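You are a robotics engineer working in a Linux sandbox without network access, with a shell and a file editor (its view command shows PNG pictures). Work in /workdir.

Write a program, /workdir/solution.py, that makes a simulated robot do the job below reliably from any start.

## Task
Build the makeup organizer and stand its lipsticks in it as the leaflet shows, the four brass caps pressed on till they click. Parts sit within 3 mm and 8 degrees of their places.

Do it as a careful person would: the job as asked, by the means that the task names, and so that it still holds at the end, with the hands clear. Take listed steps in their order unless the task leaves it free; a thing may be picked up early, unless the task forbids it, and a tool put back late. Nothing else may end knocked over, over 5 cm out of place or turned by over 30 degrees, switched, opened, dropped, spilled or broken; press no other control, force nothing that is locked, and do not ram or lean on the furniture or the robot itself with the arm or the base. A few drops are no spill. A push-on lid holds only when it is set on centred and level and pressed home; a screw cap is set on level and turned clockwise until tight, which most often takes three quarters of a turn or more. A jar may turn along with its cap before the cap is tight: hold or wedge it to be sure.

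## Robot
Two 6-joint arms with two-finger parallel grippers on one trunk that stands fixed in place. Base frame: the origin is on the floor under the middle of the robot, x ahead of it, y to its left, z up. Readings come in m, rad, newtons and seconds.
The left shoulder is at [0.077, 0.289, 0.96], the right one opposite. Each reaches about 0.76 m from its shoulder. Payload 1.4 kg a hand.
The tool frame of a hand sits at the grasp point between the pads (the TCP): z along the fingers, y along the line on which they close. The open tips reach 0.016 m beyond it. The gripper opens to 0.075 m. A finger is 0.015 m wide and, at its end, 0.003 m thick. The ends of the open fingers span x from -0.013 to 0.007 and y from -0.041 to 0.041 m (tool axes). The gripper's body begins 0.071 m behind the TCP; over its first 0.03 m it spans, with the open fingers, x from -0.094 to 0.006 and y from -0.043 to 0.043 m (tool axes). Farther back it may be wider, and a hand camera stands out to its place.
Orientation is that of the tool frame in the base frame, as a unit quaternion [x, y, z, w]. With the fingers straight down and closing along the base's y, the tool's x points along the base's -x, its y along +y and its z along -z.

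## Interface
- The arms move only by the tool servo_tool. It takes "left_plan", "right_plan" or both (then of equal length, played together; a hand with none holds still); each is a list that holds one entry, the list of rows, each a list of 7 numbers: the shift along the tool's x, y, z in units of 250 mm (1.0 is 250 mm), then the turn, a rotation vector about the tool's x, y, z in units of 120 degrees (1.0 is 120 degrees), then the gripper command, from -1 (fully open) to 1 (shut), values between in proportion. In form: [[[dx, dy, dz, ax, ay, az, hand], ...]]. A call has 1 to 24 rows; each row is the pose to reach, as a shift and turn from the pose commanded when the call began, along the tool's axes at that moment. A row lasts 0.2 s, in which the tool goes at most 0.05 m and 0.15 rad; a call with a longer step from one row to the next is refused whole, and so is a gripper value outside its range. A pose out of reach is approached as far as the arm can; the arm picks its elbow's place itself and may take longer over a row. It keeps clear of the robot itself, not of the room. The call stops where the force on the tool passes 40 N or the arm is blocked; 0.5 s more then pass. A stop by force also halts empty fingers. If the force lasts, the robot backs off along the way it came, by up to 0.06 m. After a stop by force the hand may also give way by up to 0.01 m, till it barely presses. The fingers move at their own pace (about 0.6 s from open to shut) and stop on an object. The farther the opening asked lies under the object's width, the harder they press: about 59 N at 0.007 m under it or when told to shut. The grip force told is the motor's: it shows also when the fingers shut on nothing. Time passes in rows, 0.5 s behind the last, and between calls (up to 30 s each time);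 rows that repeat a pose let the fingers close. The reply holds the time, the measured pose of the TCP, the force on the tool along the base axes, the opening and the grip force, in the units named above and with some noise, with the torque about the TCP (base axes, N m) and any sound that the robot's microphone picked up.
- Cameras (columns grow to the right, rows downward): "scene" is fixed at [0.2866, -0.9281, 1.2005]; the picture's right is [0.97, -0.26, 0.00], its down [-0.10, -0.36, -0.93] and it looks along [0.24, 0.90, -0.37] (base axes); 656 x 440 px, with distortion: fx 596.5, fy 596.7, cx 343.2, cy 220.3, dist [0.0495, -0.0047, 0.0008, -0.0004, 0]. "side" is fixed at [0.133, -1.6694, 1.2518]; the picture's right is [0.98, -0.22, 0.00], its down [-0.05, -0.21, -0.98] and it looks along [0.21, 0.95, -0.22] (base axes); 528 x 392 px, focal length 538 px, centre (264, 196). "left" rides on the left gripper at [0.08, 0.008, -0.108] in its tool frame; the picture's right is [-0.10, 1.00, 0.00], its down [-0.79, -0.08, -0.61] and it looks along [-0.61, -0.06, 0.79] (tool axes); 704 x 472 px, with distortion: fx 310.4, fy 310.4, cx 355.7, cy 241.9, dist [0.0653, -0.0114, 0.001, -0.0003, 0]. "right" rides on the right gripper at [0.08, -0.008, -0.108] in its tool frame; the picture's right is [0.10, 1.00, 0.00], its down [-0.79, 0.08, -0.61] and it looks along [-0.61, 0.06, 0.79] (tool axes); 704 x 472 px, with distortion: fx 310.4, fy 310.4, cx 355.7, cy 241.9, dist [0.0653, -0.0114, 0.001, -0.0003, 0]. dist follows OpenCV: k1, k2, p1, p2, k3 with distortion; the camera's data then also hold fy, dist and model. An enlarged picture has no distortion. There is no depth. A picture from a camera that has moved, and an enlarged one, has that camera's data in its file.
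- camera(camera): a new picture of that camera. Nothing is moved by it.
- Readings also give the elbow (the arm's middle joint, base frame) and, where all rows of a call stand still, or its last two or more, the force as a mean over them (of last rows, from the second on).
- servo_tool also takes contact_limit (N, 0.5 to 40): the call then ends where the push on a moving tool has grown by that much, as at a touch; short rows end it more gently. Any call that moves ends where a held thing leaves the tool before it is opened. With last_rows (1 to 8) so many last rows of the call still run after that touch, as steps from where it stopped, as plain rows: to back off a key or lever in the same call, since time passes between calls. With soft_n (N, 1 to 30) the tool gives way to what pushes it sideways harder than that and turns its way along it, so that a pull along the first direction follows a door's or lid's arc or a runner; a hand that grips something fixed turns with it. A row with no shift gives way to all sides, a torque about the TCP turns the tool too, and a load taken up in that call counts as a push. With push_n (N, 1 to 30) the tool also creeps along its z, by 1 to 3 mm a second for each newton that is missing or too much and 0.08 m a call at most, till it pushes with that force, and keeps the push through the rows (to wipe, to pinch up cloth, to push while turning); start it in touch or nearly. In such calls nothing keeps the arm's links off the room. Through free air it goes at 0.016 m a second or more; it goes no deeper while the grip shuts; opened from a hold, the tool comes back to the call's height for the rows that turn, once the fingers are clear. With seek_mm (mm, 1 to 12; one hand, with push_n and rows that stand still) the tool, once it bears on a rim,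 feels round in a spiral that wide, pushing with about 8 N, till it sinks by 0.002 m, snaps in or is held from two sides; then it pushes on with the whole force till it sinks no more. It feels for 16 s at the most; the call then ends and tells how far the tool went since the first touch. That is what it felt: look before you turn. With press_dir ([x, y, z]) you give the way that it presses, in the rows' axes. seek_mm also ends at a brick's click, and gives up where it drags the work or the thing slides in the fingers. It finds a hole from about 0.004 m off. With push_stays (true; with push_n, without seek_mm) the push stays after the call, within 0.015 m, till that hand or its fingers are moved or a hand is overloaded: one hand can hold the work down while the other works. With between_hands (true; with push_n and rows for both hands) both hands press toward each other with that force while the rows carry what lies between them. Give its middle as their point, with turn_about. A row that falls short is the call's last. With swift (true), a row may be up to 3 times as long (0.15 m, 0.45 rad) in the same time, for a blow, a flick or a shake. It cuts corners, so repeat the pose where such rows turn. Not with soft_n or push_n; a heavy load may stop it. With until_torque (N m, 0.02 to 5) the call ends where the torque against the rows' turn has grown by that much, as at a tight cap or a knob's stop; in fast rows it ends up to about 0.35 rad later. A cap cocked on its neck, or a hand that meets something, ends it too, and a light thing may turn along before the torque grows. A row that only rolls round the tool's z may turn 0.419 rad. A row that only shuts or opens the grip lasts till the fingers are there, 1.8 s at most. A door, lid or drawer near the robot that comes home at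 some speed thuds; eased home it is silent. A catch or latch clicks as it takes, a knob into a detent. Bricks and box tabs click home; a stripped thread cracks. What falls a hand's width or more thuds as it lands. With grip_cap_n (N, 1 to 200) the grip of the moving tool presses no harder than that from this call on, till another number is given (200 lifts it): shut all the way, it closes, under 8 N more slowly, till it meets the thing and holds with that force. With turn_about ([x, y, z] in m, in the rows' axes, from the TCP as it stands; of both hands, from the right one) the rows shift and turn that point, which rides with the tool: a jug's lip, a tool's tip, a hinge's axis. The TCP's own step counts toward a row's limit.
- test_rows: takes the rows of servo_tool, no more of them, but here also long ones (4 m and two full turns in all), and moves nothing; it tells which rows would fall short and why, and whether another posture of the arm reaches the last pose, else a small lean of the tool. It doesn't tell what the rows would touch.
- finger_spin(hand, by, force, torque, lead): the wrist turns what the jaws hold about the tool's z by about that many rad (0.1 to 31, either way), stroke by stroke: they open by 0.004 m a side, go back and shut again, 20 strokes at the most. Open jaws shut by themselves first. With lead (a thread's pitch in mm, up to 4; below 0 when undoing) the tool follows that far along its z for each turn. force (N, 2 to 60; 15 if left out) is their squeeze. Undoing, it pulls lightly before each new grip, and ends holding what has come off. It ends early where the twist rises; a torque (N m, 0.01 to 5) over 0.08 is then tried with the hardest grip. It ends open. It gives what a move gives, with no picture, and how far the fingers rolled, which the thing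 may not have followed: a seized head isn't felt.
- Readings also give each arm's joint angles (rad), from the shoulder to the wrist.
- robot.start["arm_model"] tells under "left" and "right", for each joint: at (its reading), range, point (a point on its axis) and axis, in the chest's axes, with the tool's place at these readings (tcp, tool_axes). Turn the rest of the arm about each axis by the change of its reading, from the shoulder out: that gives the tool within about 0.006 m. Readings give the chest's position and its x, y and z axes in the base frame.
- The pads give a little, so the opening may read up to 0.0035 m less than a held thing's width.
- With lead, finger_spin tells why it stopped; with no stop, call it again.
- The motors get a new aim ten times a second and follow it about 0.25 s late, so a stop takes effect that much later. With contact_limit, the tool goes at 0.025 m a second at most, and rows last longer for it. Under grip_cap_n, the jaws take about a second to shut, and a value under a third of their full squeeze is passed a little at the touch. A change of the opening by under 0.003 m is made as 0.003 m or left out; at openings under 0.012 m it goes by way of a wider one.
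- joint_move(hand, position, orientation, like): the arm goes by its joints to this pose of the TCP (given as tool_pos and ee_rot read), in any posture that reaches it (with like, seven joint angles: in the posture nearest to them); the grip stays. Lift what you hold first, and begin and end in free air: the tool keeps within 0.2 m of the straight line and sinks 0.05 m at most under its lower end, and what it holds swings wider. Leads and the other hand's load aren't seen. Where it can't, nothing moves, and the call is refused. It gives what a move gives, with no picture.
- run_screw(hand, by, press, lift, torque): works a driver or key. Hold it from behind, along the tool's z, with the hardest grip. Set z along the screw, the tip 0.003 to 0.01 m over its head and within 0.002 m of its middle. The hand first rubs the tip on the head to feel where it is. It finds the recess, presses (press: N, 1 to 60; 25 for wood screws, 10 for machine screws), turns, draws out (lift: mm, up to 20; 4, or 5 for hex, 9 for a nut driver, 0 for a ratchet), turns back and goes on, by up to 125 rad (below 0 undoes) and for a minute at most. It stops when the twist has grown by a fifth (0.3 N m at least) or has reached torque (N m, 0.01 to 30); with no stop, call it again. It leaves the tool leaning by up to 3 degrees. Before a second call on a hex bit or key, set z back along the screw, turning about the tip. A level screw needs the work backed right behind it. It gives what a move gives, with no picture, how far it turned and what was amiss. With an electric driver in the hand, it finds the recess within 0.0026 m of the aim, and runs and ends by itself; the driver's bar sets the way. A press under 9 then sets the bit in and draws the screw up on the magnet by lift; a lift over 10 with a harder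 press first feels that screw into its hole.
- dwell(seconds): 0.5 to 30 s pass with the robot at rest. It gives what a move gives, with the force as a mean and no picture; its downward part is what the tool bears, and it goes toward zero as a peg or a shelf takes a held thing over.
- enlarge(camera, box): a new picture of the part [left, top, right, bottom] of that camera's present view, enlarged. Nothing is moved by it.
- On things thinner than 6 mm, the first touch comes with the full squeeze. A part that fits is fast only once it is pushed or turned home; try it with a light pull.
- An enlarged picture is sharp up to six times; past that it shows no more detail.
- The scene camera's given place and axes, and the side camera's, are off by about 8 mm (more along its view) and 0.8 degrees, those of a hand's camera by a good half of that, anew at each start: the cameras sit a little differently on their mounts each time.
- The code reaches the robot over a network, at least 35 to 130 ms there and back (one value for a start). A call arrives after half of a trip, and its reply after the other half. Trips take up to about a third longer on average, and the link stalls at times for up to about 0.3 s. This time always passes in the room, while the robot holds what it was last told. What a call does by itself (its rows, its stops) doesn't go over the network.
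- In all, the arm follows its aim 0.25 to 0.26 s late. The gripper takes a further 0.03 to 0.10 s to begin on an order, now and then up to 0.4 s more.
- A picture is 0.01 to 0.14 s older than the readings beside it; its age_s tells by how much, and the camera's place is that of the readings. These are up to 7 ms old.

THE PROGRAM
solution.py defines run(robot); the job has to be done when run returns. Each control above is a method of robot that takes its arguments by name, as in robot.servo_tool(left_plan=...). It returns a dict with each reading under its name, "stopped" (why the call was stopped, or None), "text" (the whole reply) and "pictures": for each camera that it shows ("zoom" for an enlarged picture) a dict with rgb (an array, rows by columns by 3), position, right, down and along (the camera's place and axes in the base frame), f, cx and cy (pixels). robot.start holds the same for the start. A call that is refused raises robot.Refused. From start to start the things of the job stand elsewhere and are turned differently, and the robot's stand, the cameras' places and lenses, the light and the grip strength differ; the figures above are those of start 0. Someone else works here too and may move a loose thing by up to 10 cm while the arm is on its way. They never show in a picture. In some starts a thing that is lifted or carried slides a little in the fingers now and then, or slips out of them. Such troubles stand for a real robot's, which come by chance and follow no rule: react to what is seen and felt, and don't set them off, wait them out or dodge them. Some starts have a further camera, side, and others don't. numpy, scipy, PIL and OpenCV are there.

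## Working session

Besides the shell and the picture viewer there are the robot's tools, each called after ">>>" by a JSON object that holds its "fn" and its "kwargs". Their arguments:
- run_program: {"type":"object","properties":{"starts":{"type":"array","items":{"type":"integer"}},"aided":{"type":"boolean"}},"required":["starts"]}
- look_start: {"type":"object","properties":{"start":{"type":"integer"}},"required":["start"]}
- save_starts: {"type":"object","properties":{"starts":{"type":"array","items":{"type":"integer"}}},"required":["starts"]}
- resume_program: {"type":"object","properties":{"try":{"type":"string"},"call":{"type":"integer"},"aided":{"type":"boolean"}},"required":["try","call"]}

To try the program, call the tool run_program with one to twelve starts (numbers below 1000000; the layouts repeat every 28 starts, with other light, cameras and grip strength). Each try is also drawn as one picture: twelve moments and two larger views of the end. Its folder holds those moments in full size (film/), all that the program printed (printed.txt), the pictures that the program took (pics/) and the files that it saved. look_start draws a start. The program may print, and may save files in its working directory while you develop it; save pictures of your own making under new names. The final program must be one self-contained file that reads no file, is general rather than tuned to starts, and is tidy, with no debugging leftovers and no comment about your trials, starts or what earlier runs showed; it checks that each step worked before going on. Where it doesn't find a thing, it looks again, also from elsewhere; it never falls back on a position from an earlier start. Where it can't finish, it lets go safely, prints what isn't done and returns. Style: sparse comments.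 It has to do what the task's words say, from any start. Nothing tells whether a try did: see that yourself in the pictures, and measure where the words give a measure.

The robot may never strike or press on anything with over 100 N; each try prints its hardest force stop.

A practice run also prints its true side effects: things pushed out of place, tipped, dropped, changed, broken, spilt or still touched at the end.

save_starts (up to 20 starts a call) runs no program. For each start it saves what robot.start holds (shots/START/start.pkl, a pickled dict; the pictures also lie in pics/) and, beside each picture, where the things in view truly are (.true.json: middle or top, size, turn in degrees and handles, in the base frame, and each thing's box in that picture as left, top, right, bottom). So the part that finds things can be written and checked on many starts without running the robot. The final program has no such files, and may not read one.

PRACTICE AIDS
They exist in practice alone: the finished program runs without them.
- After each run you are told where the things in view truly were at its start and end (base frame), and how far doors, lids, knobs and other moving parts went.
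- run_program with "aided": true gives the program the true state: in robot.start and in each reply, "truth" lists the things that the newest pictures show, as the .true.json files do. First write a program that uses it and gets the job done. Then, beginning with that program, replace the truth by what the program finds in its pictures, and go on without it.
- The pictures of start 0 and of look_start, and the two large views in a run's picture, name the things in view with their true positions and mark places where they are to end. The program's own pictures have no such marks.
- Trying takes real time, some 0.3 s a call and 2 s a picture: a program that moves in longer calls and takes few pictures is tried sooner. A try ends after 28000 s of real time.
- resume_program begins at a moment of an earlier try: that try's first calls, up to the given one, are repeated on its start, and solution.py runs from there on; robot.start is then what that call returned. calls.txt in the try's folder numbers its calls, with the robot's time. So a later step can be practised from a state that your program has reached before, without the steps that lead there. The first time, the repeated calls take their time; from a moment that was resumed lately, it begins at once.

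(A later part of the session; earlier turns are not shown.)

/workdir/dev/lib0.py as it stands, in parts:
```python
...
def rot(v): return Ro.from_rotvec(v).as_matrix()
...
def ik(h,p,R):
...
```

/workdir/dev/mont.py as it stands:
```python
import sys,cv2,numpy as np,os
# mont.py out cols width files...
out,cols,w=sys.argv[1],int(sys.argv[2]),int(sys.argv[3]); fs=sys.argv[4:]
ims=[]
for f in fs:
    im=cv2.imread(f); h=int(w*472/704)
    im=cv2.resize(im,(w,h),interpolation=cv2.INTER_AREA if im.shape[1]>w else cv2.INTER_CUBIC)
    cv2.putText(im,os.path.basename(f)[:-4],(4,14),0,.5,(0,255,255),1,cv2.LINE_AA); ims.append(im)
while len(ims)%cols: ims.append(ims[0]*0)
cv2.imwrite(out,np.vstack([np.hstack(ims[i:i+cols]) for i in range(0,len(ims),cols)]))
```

```bash
cd /workdir; cat > dev/dyn.py <<'E'
import sys; sys.path.insert(0,'/workdir/dev')
from lib0 import *
L=pickle.load(open(sys.argv[1]+'/log.pkl','rb')); h='right'
cmd=None
for i,(n,k,r,p,t) in enumerate(L):
    if n=='joint_move' and k['hand']==h: cmd=[np.array(k['position']),Ro.from_quat(k['orientation']).as_matrix()]
    elif n=='servo_tool':
        w=np.array(k[h+'_plan'][0][-1]); cmd=[cmd[0]+cmd[1]@w[:3]*.25,cmd[1]@rot(w[3:6]*np.radians(120))]
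    elif n!='dwell': continue
    if cmd is None: continue
    qc=ik(h,*cmd)[0]; q=np.array(r[h+'_joint angles'])[[0,1,3,4,5,6]]
    print(n[:2],'%.1f'%r['time_s'],' '.join('%5d'%x for x in qc*1000),'|',' '.join('%4d'%x for x in (q-qc)*1000),'|',' '.join('%5.1f'%x for x in (r[h+'_tool_pos']-cmd[0])*1000),r[h+'_force'])
E
d=$(ls -d runs/* | tail -1); cat $d/printed.txt; python3 dev/dyn.py $d
```

```text
jo 9.4   533   733  1070  1000  1662   256 |    5   -9  -14    8   -7   -8 |  -0.6   4.5   8.1 [-2.0, -0.2, 0.6]
dw 10.4   533   733  1070  1000  1662   256 |    7   -9  -16    8   -9   -6 |  -0.5   4.9   8.4 [-0.3, -0.1, 1.4]
jo 11.8   360   799   953  1081  1402  -486 |    0   -8    1    2   12    8 |  -0.5  -1.3   3.3 [-12.5, -4.2, -3.7]
dw 12.9   360   799   953  1081  1402  -486 |    0   -8    1    2   12   10 |  -0.3  -1.7   3.6 [-7.4, -2.9, -1.9]
jo 14.1   100   770  1146   877  1605    94 |   -9    2  -12    3   -5   -5 |   2.2  -4.0   2.0 [7.0, -0.7, 2.7]
dw 15.1   100   770  1146   877  1605    94 |   -7    4  -13    3   -5   -7 |   2.1  -3.8   1.8 [4.1, -0.5, 1.6]
jo 16.3   -36   923   866  1088  1339  -704 |    0  -15   -4   -6    9    6 |   3.6  -1.5   9.1 [8.3, -0.4, 3.0]
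dw 17.4   -36   923   866  1088  1339  -704 |    0  -15   -2   -6    9    6 |   3.2  -1.6   8.5 [2.5, 1.0, 2.5]
jo 18.5  -314   727  1138   941  1464  -296 |   -8   24    2   -7   -3   -1 |  -1.3  -3.6 -11.7 [3.4, -3.1, -1.7]
dw 19.6  -314   727  1138   941  1464  -296 |   -8   22    2    0   -1   -3 |  -2.9  -2.8 -11.4 [-0.7, -0.1, -2.2]
jo 21.0   367   504  1416   960  1598   101 |    4   15   -8  -14  -10   -3 |   3.7   5.1  -3.5 [7.6, 3.5, 0.6]
dw 22.1   367   504  1416   960  1598   101 |    4   15   -8   -9  -10   -2 |   2.2   4.6  -3.7 [5.3, 3.5, -0.7]
dw 23.1   367   504  1416   960  1598   101 |    4   15   -8   -9  -10   -2 |   2.2   4.5  -3.7 [3.9, 2.3, 1.0]
dw 24.2   367   504  1416   960  1598   101 |    4   15   -8   -9  -10   -2 |   2.2   4.5  -3.7 [4.4, 1.5, -0.5]
dw 25.3   367   504  1416   960  1598   101 |    4   15   -8   -9  -10   -2 |   2.1   4.4  -3.7 [4.9, 1.8, -0.3]
dw 28.9   367   504  1416   960  1598   101 |    4   13   -8   -9  -10   -2 |   2.1   4.2  -3.7 [3.9, 1.2, 0.6]
se 29.6   367   496  1429   954  1598   102 |    4   16   -8   -3  -10   -3 |   1.6   3.9  -4.1 [9.3, 4.6, 0.6]
se 30.4   368   489  1443   948  1598   102 |    3   14   -7    0   -8    0 |  -0.1   3.2  -4.1 [6.7, 2.1, 1.0]
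se 31.2   368   481  1456   943  1598   103 |    3   15   -7    5   -8    0 |  -1.1   2.5  -4.0 [4.1, 2.1, 0.6]
se 32.0   369   474  1469   937  1598   103 |    2   12   -5    6   -8    0 |  -1.8   2.2  -3.7 [7.8, 1.8, 0.9]
se 32.8   369   466  1482   931  1598   104 |    2   13   -4    5   -8   -3 |  -1.7   1.7  -4.2 [6.7, 2.7, 1.9]
se 33.5   369   474  1469   937  1598   103 |    2    7    7    1   -8   -2 |  -3.2   1.0  -4.9 [-4.1, -1.2, -2.4]
se 34.3   368   481  1456   943  1598   103 |    3    0   16   -4   -8   -2 |  -4.5   1.0  -4.6 [-2.8, -1.2, -1.4]
se 35.1   368   489  1443   948  1598   102 |    3   -6   13   -6   -8   -1 |  -2.6   1.8  -1.5 [-2.8, -0.5, -1.6]
se 35.9   367   496  1429   954  1598   102 |    4  -11   12   -6   -8    0 |  -1.9   2.2   1.5 [-5.1, -1.4, -2.3]
se 36.7   367   504  1416   960  1598   101 |    4  -12   11   -7   -8    1 |  -1.7   2.2   1.9 [-4.9, -1.5, -1.2]
se 37.5   366   511  1402   966  1597   101 |    5  -12   14  -10   -7    0 |  -1.9   2.5   1.2 [-6.2, -1.9, -1.5]
se 38.2   366   519  1389   972  1597   101 |    3  -13   11   -9   -7    1 |  -2.0   2.7   1.8 [-6.4, -1.8, -1.0]
se 39.0   365   527  1375   978  1597   100 |    4  -12   12   -8   -5    2 |  -2.1   2.6   1.7 [-9.4, -2.6, -3.2]
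se 39.8   365   535  1361   984  1597   100 |    4  -13   12   -7   -7    2 |  -2.2   2.8   2.4 [-6.2, -1.2, -1.5]
se 40.6   365   527  1375   978  1597   100 |    4   -7    0   -1   -7    2 |  -0.5   3.3   2.9 [-1.8, -0.3, 0.7]
se 41.4   366   519  1389   972  1597   101 |    3   -1  -10    3   -7    0 |   1.1   3.4   3.3 [6.3, 3.1, 2.4]
se 42.1   366   511  1402   966  1597   101 |    3    6   -6    7   -5    1 |  -1.0   2.6  -0.5 [5.8, 1.4, 1.8]
se 42.9   367   504  1416   960  1598   101 |    2   12   -6    6   -8    0 |  -1.1   1.9  -3.3 [5.6, 2.8, 1.3]
se 43.7   372   505  1415   961  1599   106 |    0   11   -7    7   -7   -3 |  -1.1   0.8  -3.2 [3.5, 1.5, -0.2]
se 44.5   376   506  1413   961  1600   111 |   -1   10   -5    5   -7   -6 |  -0.7  -0.3  -3.4 [2.0, 0.8, -0.4]
se 45.2   381   507  1412   962  1601   115 |   -4    9   -2    4   -6   -5 |  -0.7  -1.5  -3.4 [3.3, -0.5, 0.0]
se 46.0   386   508  1410   963  1602   120 |   -4    8   -2    3   -7   -7 |  -0.6  -1.2  -3.4 [1.3, -0.3, -0.4]
se 46.8   391   509  1408   963  1604   124 |   -5    7    0    5   -7   -5 |  -0.8  -1.9  -3.3 [-3.9, -2.4, -2.1]
se 47.6   386   508  1410   963  1602   120 |   -2    8   -2    5   -5   -3 |  -1.2  -0.4  -3.2 [1.2, 0.3, 0.1]
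se 48.4   381   507  1412   962  1601   115 |   -1    9   -4    6   -6    1 |  -1.0   0.4  -3.3 [3.2, 1.2, 0.1]
se 49.1   376   506  1413   961  1600   111 |    3   10   -5    7   -3    5 |  -1.5   2.0  -3.4 [1.8, 1.1, -0.8]
se 49.9   372   505  1415   961  1599   106 |    4   11   -5    5   -4    6 |  -1.5   2.6  -3.1 [4.4, 2.7, -0.7]
se 50.7   367   504  1416   960  1598   101 |    6   12   -8    6   -3    8 |  -1.3   2.9  -3.4 [2.7, 1.5, 0.0]
se 51.5   362   503  1417   959  1596    97 |    5   13   -7    7   -1    7 |  -1.0   2.7  -3.0 [4.3, 3.2, 1.1]
se 52.3   357   502  1419   959  1595    92 |    5   14   -9    7    0    8 |  -0.7   2.6  -3.2 [4.0, 3.0, 1.1]
se 53.0   352   501  1420   958  1594    88 |    7   15  -12    8    0    7 |  -0.3   2.5  -3.3 [4.4, 2.4, 0.3]
se 53.8   348   500  1421   958  1593    83 |    5   16  -11    8    1    9 |  -0.6   2.4  -3.2 [7.9, 5.7, 1.7]
se 54.6   352   501  1420   958  1594    88 |    1   15  -10    8    2    4 |  -0.2   1.0  -3.3 [2.6, 1.6, 0.8]
se 55.4   357   502  1419   959  1595    92 |   -1   14   -9    7    0    0 |   0.1  -0.6  -3.5 [2.5, 2.0, 1.2]
se 56.1   362   503  1417   959  1596    97 |   -2   13   -5    5    0   -3 |   0.1  -1.4  -3.6 [6.3, 0.8, 0.2]
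se 57.0   367   504  1416   960  1598   101 |   -4   12   -4    6   -1   -3 |   0.2  -1.7  -3.7 [3.1, 0.3, -0.7]
se 57.7   367   507  1419   954  1598   101 |   -2    7   -7    8   -1   -3 |   0.0  -1.2  -1.5 [6.8, 1.5, 2.3]
se 58.5   367   510  1422   948  1597   101 |   -2    6   -8    9    0   -3 |   0.3  -1.3   0.2 [3.2, 0.6, 1.8]
se 59.3   366   513  1425   942  1597   101 |   -3    3   -6    8    0   -3 |   0.3  -1.2   0.5 [-0.8, -0.1, 0.9]
se 60.1   366   516  1428   935  1597   101 |   -1    0   -7   10    0   -3 |   0.2  -0.8   2.1 [1.8, 0.2, 2.2]
se 60.9   366   519  1431   929  1597   101 |   -1   -2   -7    9    0   -3 |   0.1  -1.0   3.4 [1.8, 0.1, 0.6]
se 61.6   366   516  1428   935  1597   101 |   -1    0   -4    3    0   -3 |   0.6  -0.8   1.4 [2.5, 0.4, 1.0]
se 62.4   366   513  1425   942  1597   101 |   -1    3   -1   -3    0   -3 |   1.1  -0.8  -0.5 [-0.8, -0.3, -1.4]
se 63.2   367   510  1422   948  1597   101 |   -2    6    1   -7    0   -3 |   1.2  -0.8  -2.4 [-2.1, -0.2, -1.8]
se 64.0   367   507  1419   954  1598   101 |   -2    9    4   -6   -1   -3 |   0.7  -1.0  -4.4 [1.2, 0.7, -0.6]
se 64.7   367   504  1416   960  1598   101 |   -2   10    7  -11   -1   -3 |   0.3  -1.1  -6.6 [1.9, -0.1, -2.2]
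se 65.5   367   501  1413   966  1598   102 |   -2   13   10   -8   -1   -4 |  -0.9  -1.7  -8.2 [1.1, 0.7, -2.2]
se 66.3   367   498  1409   972  1598   102 |   -2   16   11   -7   -1   -4 |  -1.1  -1.6  -9.4 [-0.4, -0.5, -4.2]
se 67.1   367   495  1406   979  1598   102 |   -2   17    8   -5   -1   -4 |  -1.3  -1.8  -9.0 [0.2, -0.4, -4.1]
se 67.8   367   492  1403   985  1598   102 |   -2   18   10   -8   -1   -4 |  -0.9  -1.6 -10.0 [-0.1, -0.2, -3.3]
se 68.6   367   495  1406   979  1598   102 |   -2   15    7   -2   -1   -4 |  -1.5  -1.7  -8.2 [1.9, 0.2, -1.4]
se 69.4   367   498  1409   972  1598   102 |   -2   12    4    4   -1   -4 |  -1.9  -1.8  -6.3 [1.3, -0.3, -0.9]
se 70.2   367   501  1413   966  1598   102 |   -2    9    0    5   -1   -4 |  -1.7  -1.7  -4.1 [2.2, -0.1, 0.7]
se 71.0   367   504  1416   960  1598   101 |   -2    6   -2   11   -1   -3 |  -1.9  -1.6  -2.1 [1.1, -0.7, 0.4]
se 71.7   370   505  1415   962  1607   105 |   -3    5   -1    6   -5   -7 |  -1.4  -1.5  -2.0 [2.7, -0.4, 0.1]
se 72.5   374   506  1413   963  1617   108 |   -6    3    1    3  -11   -3 |  -1.1  -1.2  -1.8 [4.7, 2.0, 0.6]
se 73.3   377   507  1412   965  1626   112 |   -5    3    1    1  -10   -9 |  -1.0  -1.3  -1.9 [1.1, 0.7, -0.1]
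se 74.1   381   508  1410   966  1636   115 |   -6    1    3    0   -8   -5 |  -0.8  -1.6  -1.8 [1.4, -1.3, 0.4]
se 75.0   377   507  1412   965  1626   112 |   -2    2    2    0    0   -2 |  -0.7  -1.2  -1.6 [7.3, 2.2, 1.2]
se 75.7   374   506  1413   963  1617   108 |   -2    4    0    3    7    0 |  -0.1  -2.3  -1.9 [-0.9, 0.2, 0.4]
se 76.5   370   505  1415   962  1607   105 |    1    4   -1    2   10    2 |  -0.6  -1.0  -1.9 [1.6, 1.0, 0.9]
se 77.3   367   504  1416   960  1598   101 |    4    5   -2    2   12    4 |  -0.3  -0.6  -1.9 [3.5, 1.2, 1.1]
se 78.1   363   503  1417   958  1588    98 |    4    6    3    0    6    6 |  -1.2   0.9  -2.9 [7.6, 3.9, 1.2]
se 78.8   360   502  1419   957  1578    95 |    4    8    1    2    9    9 |  -1.2   0.4  -3.6 [-1.2, -0.1, -1.3]
se 79.6   356   501  1420   956  1569    91 |    6    9   -1    3   10    6 |  -1.2   0.5  -3.4 [1.8, 1.2, 0.3]
se 80.4   353   501  1421   954  1559    88 |    6    9   -2    5   11    5 |  -1.3   0.8  -3.3 [2.4, 2.3, 0.3]
se 81.2   356   501  1420   956  1569    91 |    4    9   -1    3    3    2 |  -1.2   0.7  -3.3 [1.8, 0.9, 0.5]
se 82.0   360   502  1419   957  1578    95 |    0    8    0    2   -4   -1 |  -1.1   0.5  -3.3 [-1.5, 0.6, -1.1]
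se 82.7   363   503  1417   958  1588    98 |    0    6    3   -2  -10   -2 |  -0.7   1.4  -3.3 [2.4, 0.7, 0.0]
se 83.5   367   504  1416   960  1598   101 |   -2    5    4   -4   -5   -3 |  -0.5  -0.5  -3.2 [5.3, 1.8, 0.6]
se 84.3   366   504  1416   960  1597   109 |   -3    6    2   -2   -5   -8 |  -0.2  -1.0  -3.5 [-4.6, -1.6, -1.9]
se 85.0   365   503  1417   960  1597   117 |    0    6    1   -2   -4   -5 |  -0.5  -0.3  -3.1 [0.6, 0.0, -0.2]
se 85.8   364   503  1417   960  1597   125 |    0    6    3   -4   -2   -6 |  -0.3   0.5  -3.1 [-3.1, -0.9, -1.6]
se 86.6   363   503  1417   959  1597   133 |   -2    7    1   -1   -4   -7 |   0.3  -0.6  -3.2 [-1.3, -1.6, -1.1]
se 87.4   364   503  1417   960  1597   125 |   -3    6    1   -4   -2    0 |   0.4  -0.8  -3.2 [-4.7, -0.5, -1.8]
se 88.2   365   503  1417   960  1597   117 |    0    6    1   -4   -2    2 |   0.1  -0.1  -3.1 [-0.7, -0.1, -0.3]
se 89.0   366   504  1416   960  1597   109 |   -1    5    2   -4   -2    9 |   0.1  -0.2  -3.1 [-0.2, -1.3, -0.6]
se 89.7   367   504  1416   960  1598   101 |   -2    5    4   -4   -3    6 |   0.0  -0.1  -2.9 [7.2, 2.9, 1.0]
se 90.5   368   504  1416   960  1598    94 |   -3    5    2   -4   -3    3 |   0.1  -0.5  -3.0 [3.7, 0.7, 0.2]
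se 91.3   369   504  1416   960  1598    86 |   -4    5    2   -4   -3   11 |   0.2  -0.6  -3.0 [-0.8, -0.5, -1.1]
se 92.1   370   504  1415   960  1598    78 |   -5    5    3   -4   -3   12 |   0.2  -0.7  -3.0 [0.5, -0.2, -0.1]
se 92.8   370   504  1415   960  1599    70 |   -2    5    3   -4   -2    9 |   0.2  -0.6  -3.0 [-1.4, -2.1, -0.2]
se 93.6   370   504  1415   960  1598    78 |   -2    5    3   -4   -1    3 |   0.1  -0.5  -2.9 [1.6, -0.2, -0.7]
se 94.4   369   504  1416   960  1598    86 |   -1    5    4   -4   -1   -4 |   0.1  -0.5  -3.0 [1.6, -1.1, -0.3]
se 95.3   368   504  1416   960  1598    94 |   -3    5    2    0   -3   -5 |  -0.2  -1.3  -2.5 [7.4, 3.2, 1.0]
se 96.1   367   504  1416   960  1598   101 |    0    5    0    0   -1  -12 |  -0.3  -0.4  -2.5 [1.1, 0.3, -0.7]
dw 99.6   367   504  1416   960  1598   101 |    0    5    0    0   -1  -12 |  -0.3  -0.3  -2.4 [0.6, 0.9, 0.0]
se 100.8   375   395  1605   879  1600   109 |   -7   14   -5    3   -3  -10 |   0.9  -1.9  -4.2 [5.7, 1.3, -0.2]
dw 101.9   375   395  1605   879  1600   109 |   -7   14   -5    3   -3   -8 |   0.8  -1.8  -4.3 [5.6, 1.1, 0.5]
dw 103.5   375   395  1605   879  1600   109 |   -5   14   -5    3   -3   -8 |   0.7  -1.8  -4.3 [5.3, 1.6, 1.1]
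se 104.7   367   504  1416   960  1598   101 |   -2  -14   18   -9   -1    0 |  -1.6  -1.3   0.5 [-9.3, -3.9, -3.5]
dw 105.7   367   504  1416   960  1598   101 |    0  -14   16   -9   -1    0 |  -1.5  -0.4   0.8 [-5.6, -2.7, -1.2]
dw 107.3   367   504  1416   960  1598   101 |    0  -14   16   -9   -1    0 |  -1.4  -0.4   0.9 [-5.1, -3.0, -1.8]
se 108.5   438   522  1388   972  1616   170 |   -3  -11   12  -10  -10   -8 |  -0.4  -0.8   1.1 [-3.2, -3.5, -0.7]
dw 109.6   438   522  1388   972  1616   170 |   -3  -11   12  -10  -10   -8 |  -0.4  -0.7   1.0 [-3.9, -3.0, -1.6]
dw 111.2   438   522  1388   972  1616   170 |   -3  -11   12  -10  -10   -8 |  -0.3  -0.6   1.1 [-4.7, -3.0, -0.9]
se 112.4   367   504  1416   960  1598   101 |    4    6   -1    0    5    4 |  -0.4   1.1  -2.7 [7.3, 4.1, 2.3]
dw 113.4   367   504  1416   960  1598   101 |    4    6   -1    1    5    6 |  -0.4   1.0  -2.9 [4.1, 2.8, 1.6]
dw 115.0   367   504  1416   960  1598   101 |    4    6   -1    1    5    6 |  -0.5   0.9  -2.9 [3.4, 2.0, 0.9]
se 116.2   365   553  1457   870  1597   100 |    4  -10   -8    9    6    5 |   0.3   1.6   6.1 [0.0, 0.5, 2.3]
dw 117.2   365   553  1457   870  1597   100 |    4  -10   -8    9    6    5 |   0.3   1.6   6.1 [0.3, 1.1, 2.3]
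dw 118.8   365   553  1457   870  1597   100 |    4  -10   -8    9    6    5 |   0.3   1.4   5.9 [0.2, 1.7, 1.9]
se 120.0   367   504  1416   960  1598   101 |    2   17    7   -5    5    3 |  -0.9  -0.3  -8.6 [-0.5, -0.4, -3.0]
dw 121.1   367   504  1416   960  1598   101 |    2   15    7   -5    5    3 |  -0.9  -0.2  -8.3 [0.7, 0.9, -2.4]
dw 122.6   367   504  1416   960  1598   101 |    2   15    5   -5    5    3 |  -0.8  -0.2  -8.2 [0.9, 1.3, -1.8]
```

```bash
cd /workdir/runs/006_start0/pics; ls *.png | tr '\n' ' '; f=($(ls *zoom.png)); python3 /workdir/dev/mont.py /tmp/a.png 3 660 ${f[@]:0:9}
```

```text
000_left.png 000_right.png 000_scene.png 000_side.png 004_left.png 005_zoom.png 006_zoom.png 010_left.png 011_zoom.png 012_zoom.png 017_right.png 018_zoom.png 019_zoom.png 020_zoom.png 023_right.png 024_zoom.png 027_right.png 028_zoom.png 032_right.png 033_zoom.png 036_right.png 037_zoom.png 
```

View /tmp/a.png

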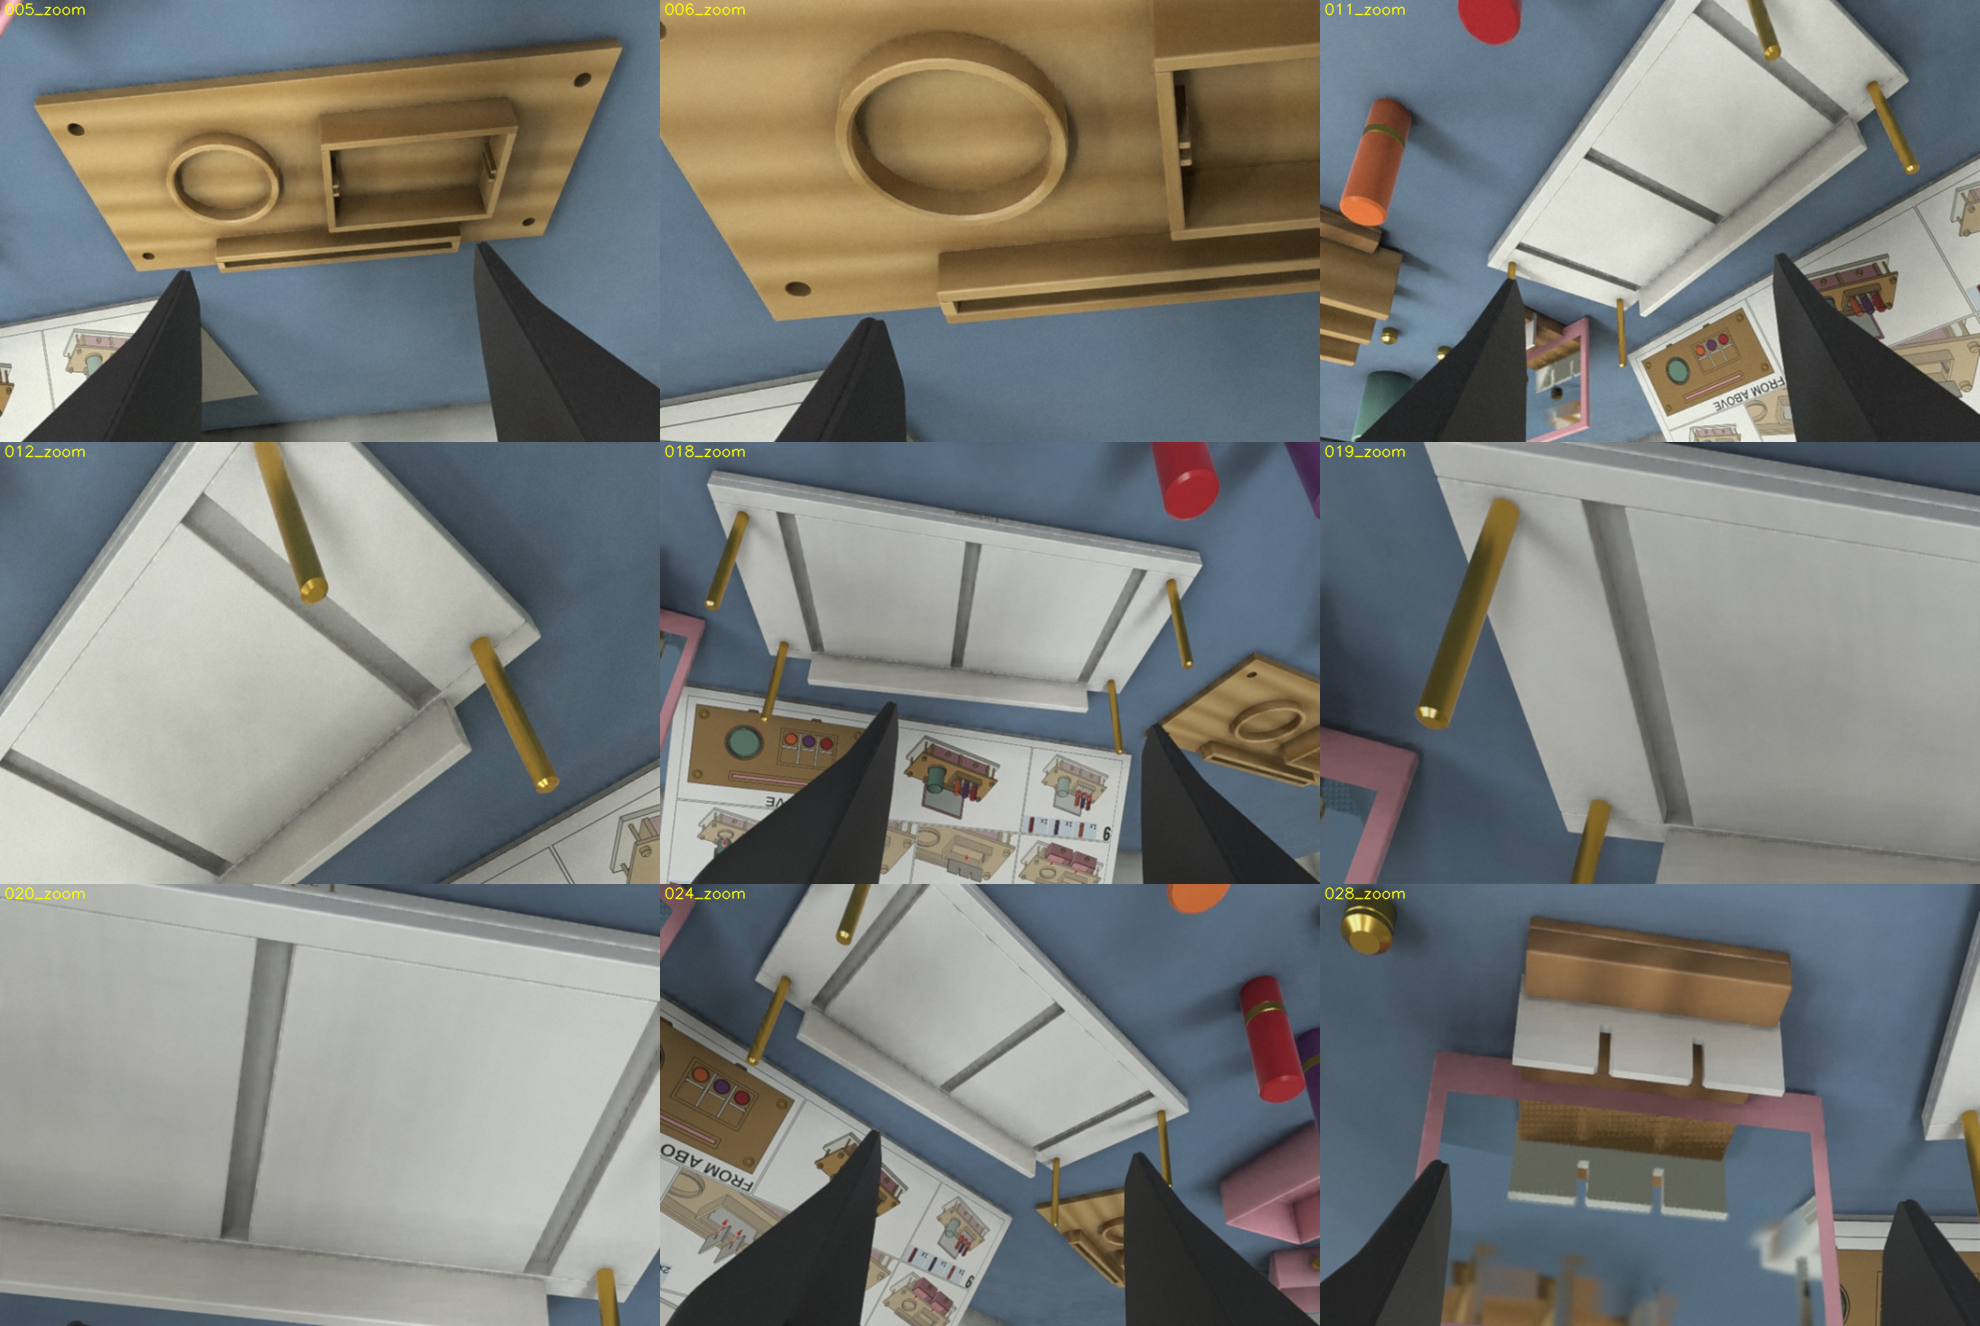

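```bash
cd /workdir; cat > /tmp/t.py <<'E'
import sys,json; sys.path.insert(0,'/workdir/dev')
from lib0 import *
def go(f,off,obj,img,Q):
    j=json.load(open(f)); K=np.array([[j['f'],0,j['cx']],[0,j['f'],j['cy']],[0,0,1]])
    s=704/660; cv=lambda u:(np.array(u,float)-off)*s
    _,r,t=cv2.solvePnP(np.array(obj,float),cv(img),K,None,flags=cv2.SOLVEPNP_SQPNP)
    R=cv2.Rodrigues(r)[0]; c=-R.T@t.ravel(); print('cam',c,(cv2.projectPoints(np.array(obj,float),r,t,K,None)[0][:,0]-cv(img)).round(1).ravel())
    for n,u,z in Q:
        d=R.T@np.linalg.solve(K,[*cv(u),1])
        if isinstance(z,tuple): print(n,(c+d*(z[1]-c[z[0]])/d[z[0]]).round(1))
        else: print(n,(c+d*(z-c[2])/d[2]).round(1))
go('runs/006_start0/pics/005_zoom.json',[0,0],[[135,-65,8],[-135,-65,8],[-135,65,8],[135,65,8]],[(35,104),(622,47),(545,235),(137,271)],
 [('foot',(37,96),(1,-65))]+[('hole',u,8) for u in [(76,129),(582,79),(528,222),(148,256)]]+[('tray',u,30) for u in [(322,143),(518,126),(494,217),(328,232)]]+[('trayfoot',u,8) for u in [(320,115),(513,98)]]+[('slot',u,24) for u in [(217,259),(461,237),(457,250),(222,271)]]+[('slotfoot',(217,239),8)]+[('ring',u,18) for u in [(167,183),(280,182),(222,142),(224,224)]]+[('ringfoot',(220,130),8)])
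go('runs/006_start0/pics/018_zoom.json',[660,442],[[135,-65,12],[-135,-65,12],[-135,65,12],[135,65,12]],[(708,484),(1202,564),(1120,693),(768,654)],
 [('foot',(712,471),(1,-65))]+[('rodfoot',u,12) for u in [(742,517),(1171,584),(1111,683),(783,646)]]+[('rodtop',u,80) for u in [(711,604),(1189,663),(1120,750),(765,718)]]+[('groove',u,12) for u in [(777,512),(792,514),(967,542),(982,544),(1134,569),(1148,571),(813,651),(825,652),(951,666),(963,667)]]+[('wallfoot',u,12) for u in [(811,657),(1086,687)]]+[('walltop',u,(1,60)) for u in [(808,679),(1088,707)]])
E
python3 /tmp/t.py
```

```text
cam [  -0.8404 -218.2497  232.7973] [-0.8  0.1  1.4 -1.3 -1.6  0.8  1.3 -0. ]
foot [135.  -65.    2.1]
hole [122.6 -49.5   8. ]
hole [-121.7  -50.     8. ]
hole [-121.2   49.9    8. ]
hole [123.   50.5   8. ]
tray [  3.  -45.7  30. ]
tray [-87.9 -44.9  30. ]
tray [-88.9  16.8  30. ]
tray [ 4.6 17.  30. ]
trayfoot [  3.1 -44.1   8. ]
trayfoot [-91.  -43.2   8. ]
slot [74.2 39.9 24. ]
slot [-74.7  39.2  24. ]
slot [-74.   51.5  24. ]
slot [74.1 52.2 24. ]
slotfoot [75.1 39.9  8. ]
ring [ 86.5 -19.   18. ]
ring [ 27.5 -12.4  18. ]
ring [ 51.7 -41.8  18. ]
ring [64.5 16.  18. ]
ringfoot [ 53.4 -40.9   8. ]
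cam [  20.0749 -245.8445  253.4627] [-1.6 -1.3  1.1  0.2 -1.4 -0.1  1.8  0.8]
foot [134.7 -65.    2.6]
rodfoot [123.2 -48.4  12. ]
rodfoot [-123.3  -47.9   12. ]
rodfoot [-123.8   53.5   12. ]
rodfoot [123.5  53.4  12. ]
rodtop [120.6 -54.9  80. ]
rodtop [-118.7  -55.1   80. ]
rodtop [-119.    42.7   80. ]
rodtop [119.8  41.5  80. ]
groove [104.4 -54.8  12. ]
groove [ 96.9 -55.   12. ]
groove [  4.3 -54.8  12. ]
groove [ -4.1 -55.   12. ]
groove [-95.9 -54.4  12. ]
groove [-104.9  -54.5   12. ]
groove [103.5  55.2  12. ]
groove [95.2 54.8 12. ]
groove [ 4.1 54.7 12. ]
groove [-5.  54.3 12. ]
wallfoot [106.   62.3  12. ]
wallfoot [-105.7   62.    12. ]
walltop [104.3  60.   33.5]
walltop [-104.9   60.    32.9]
```

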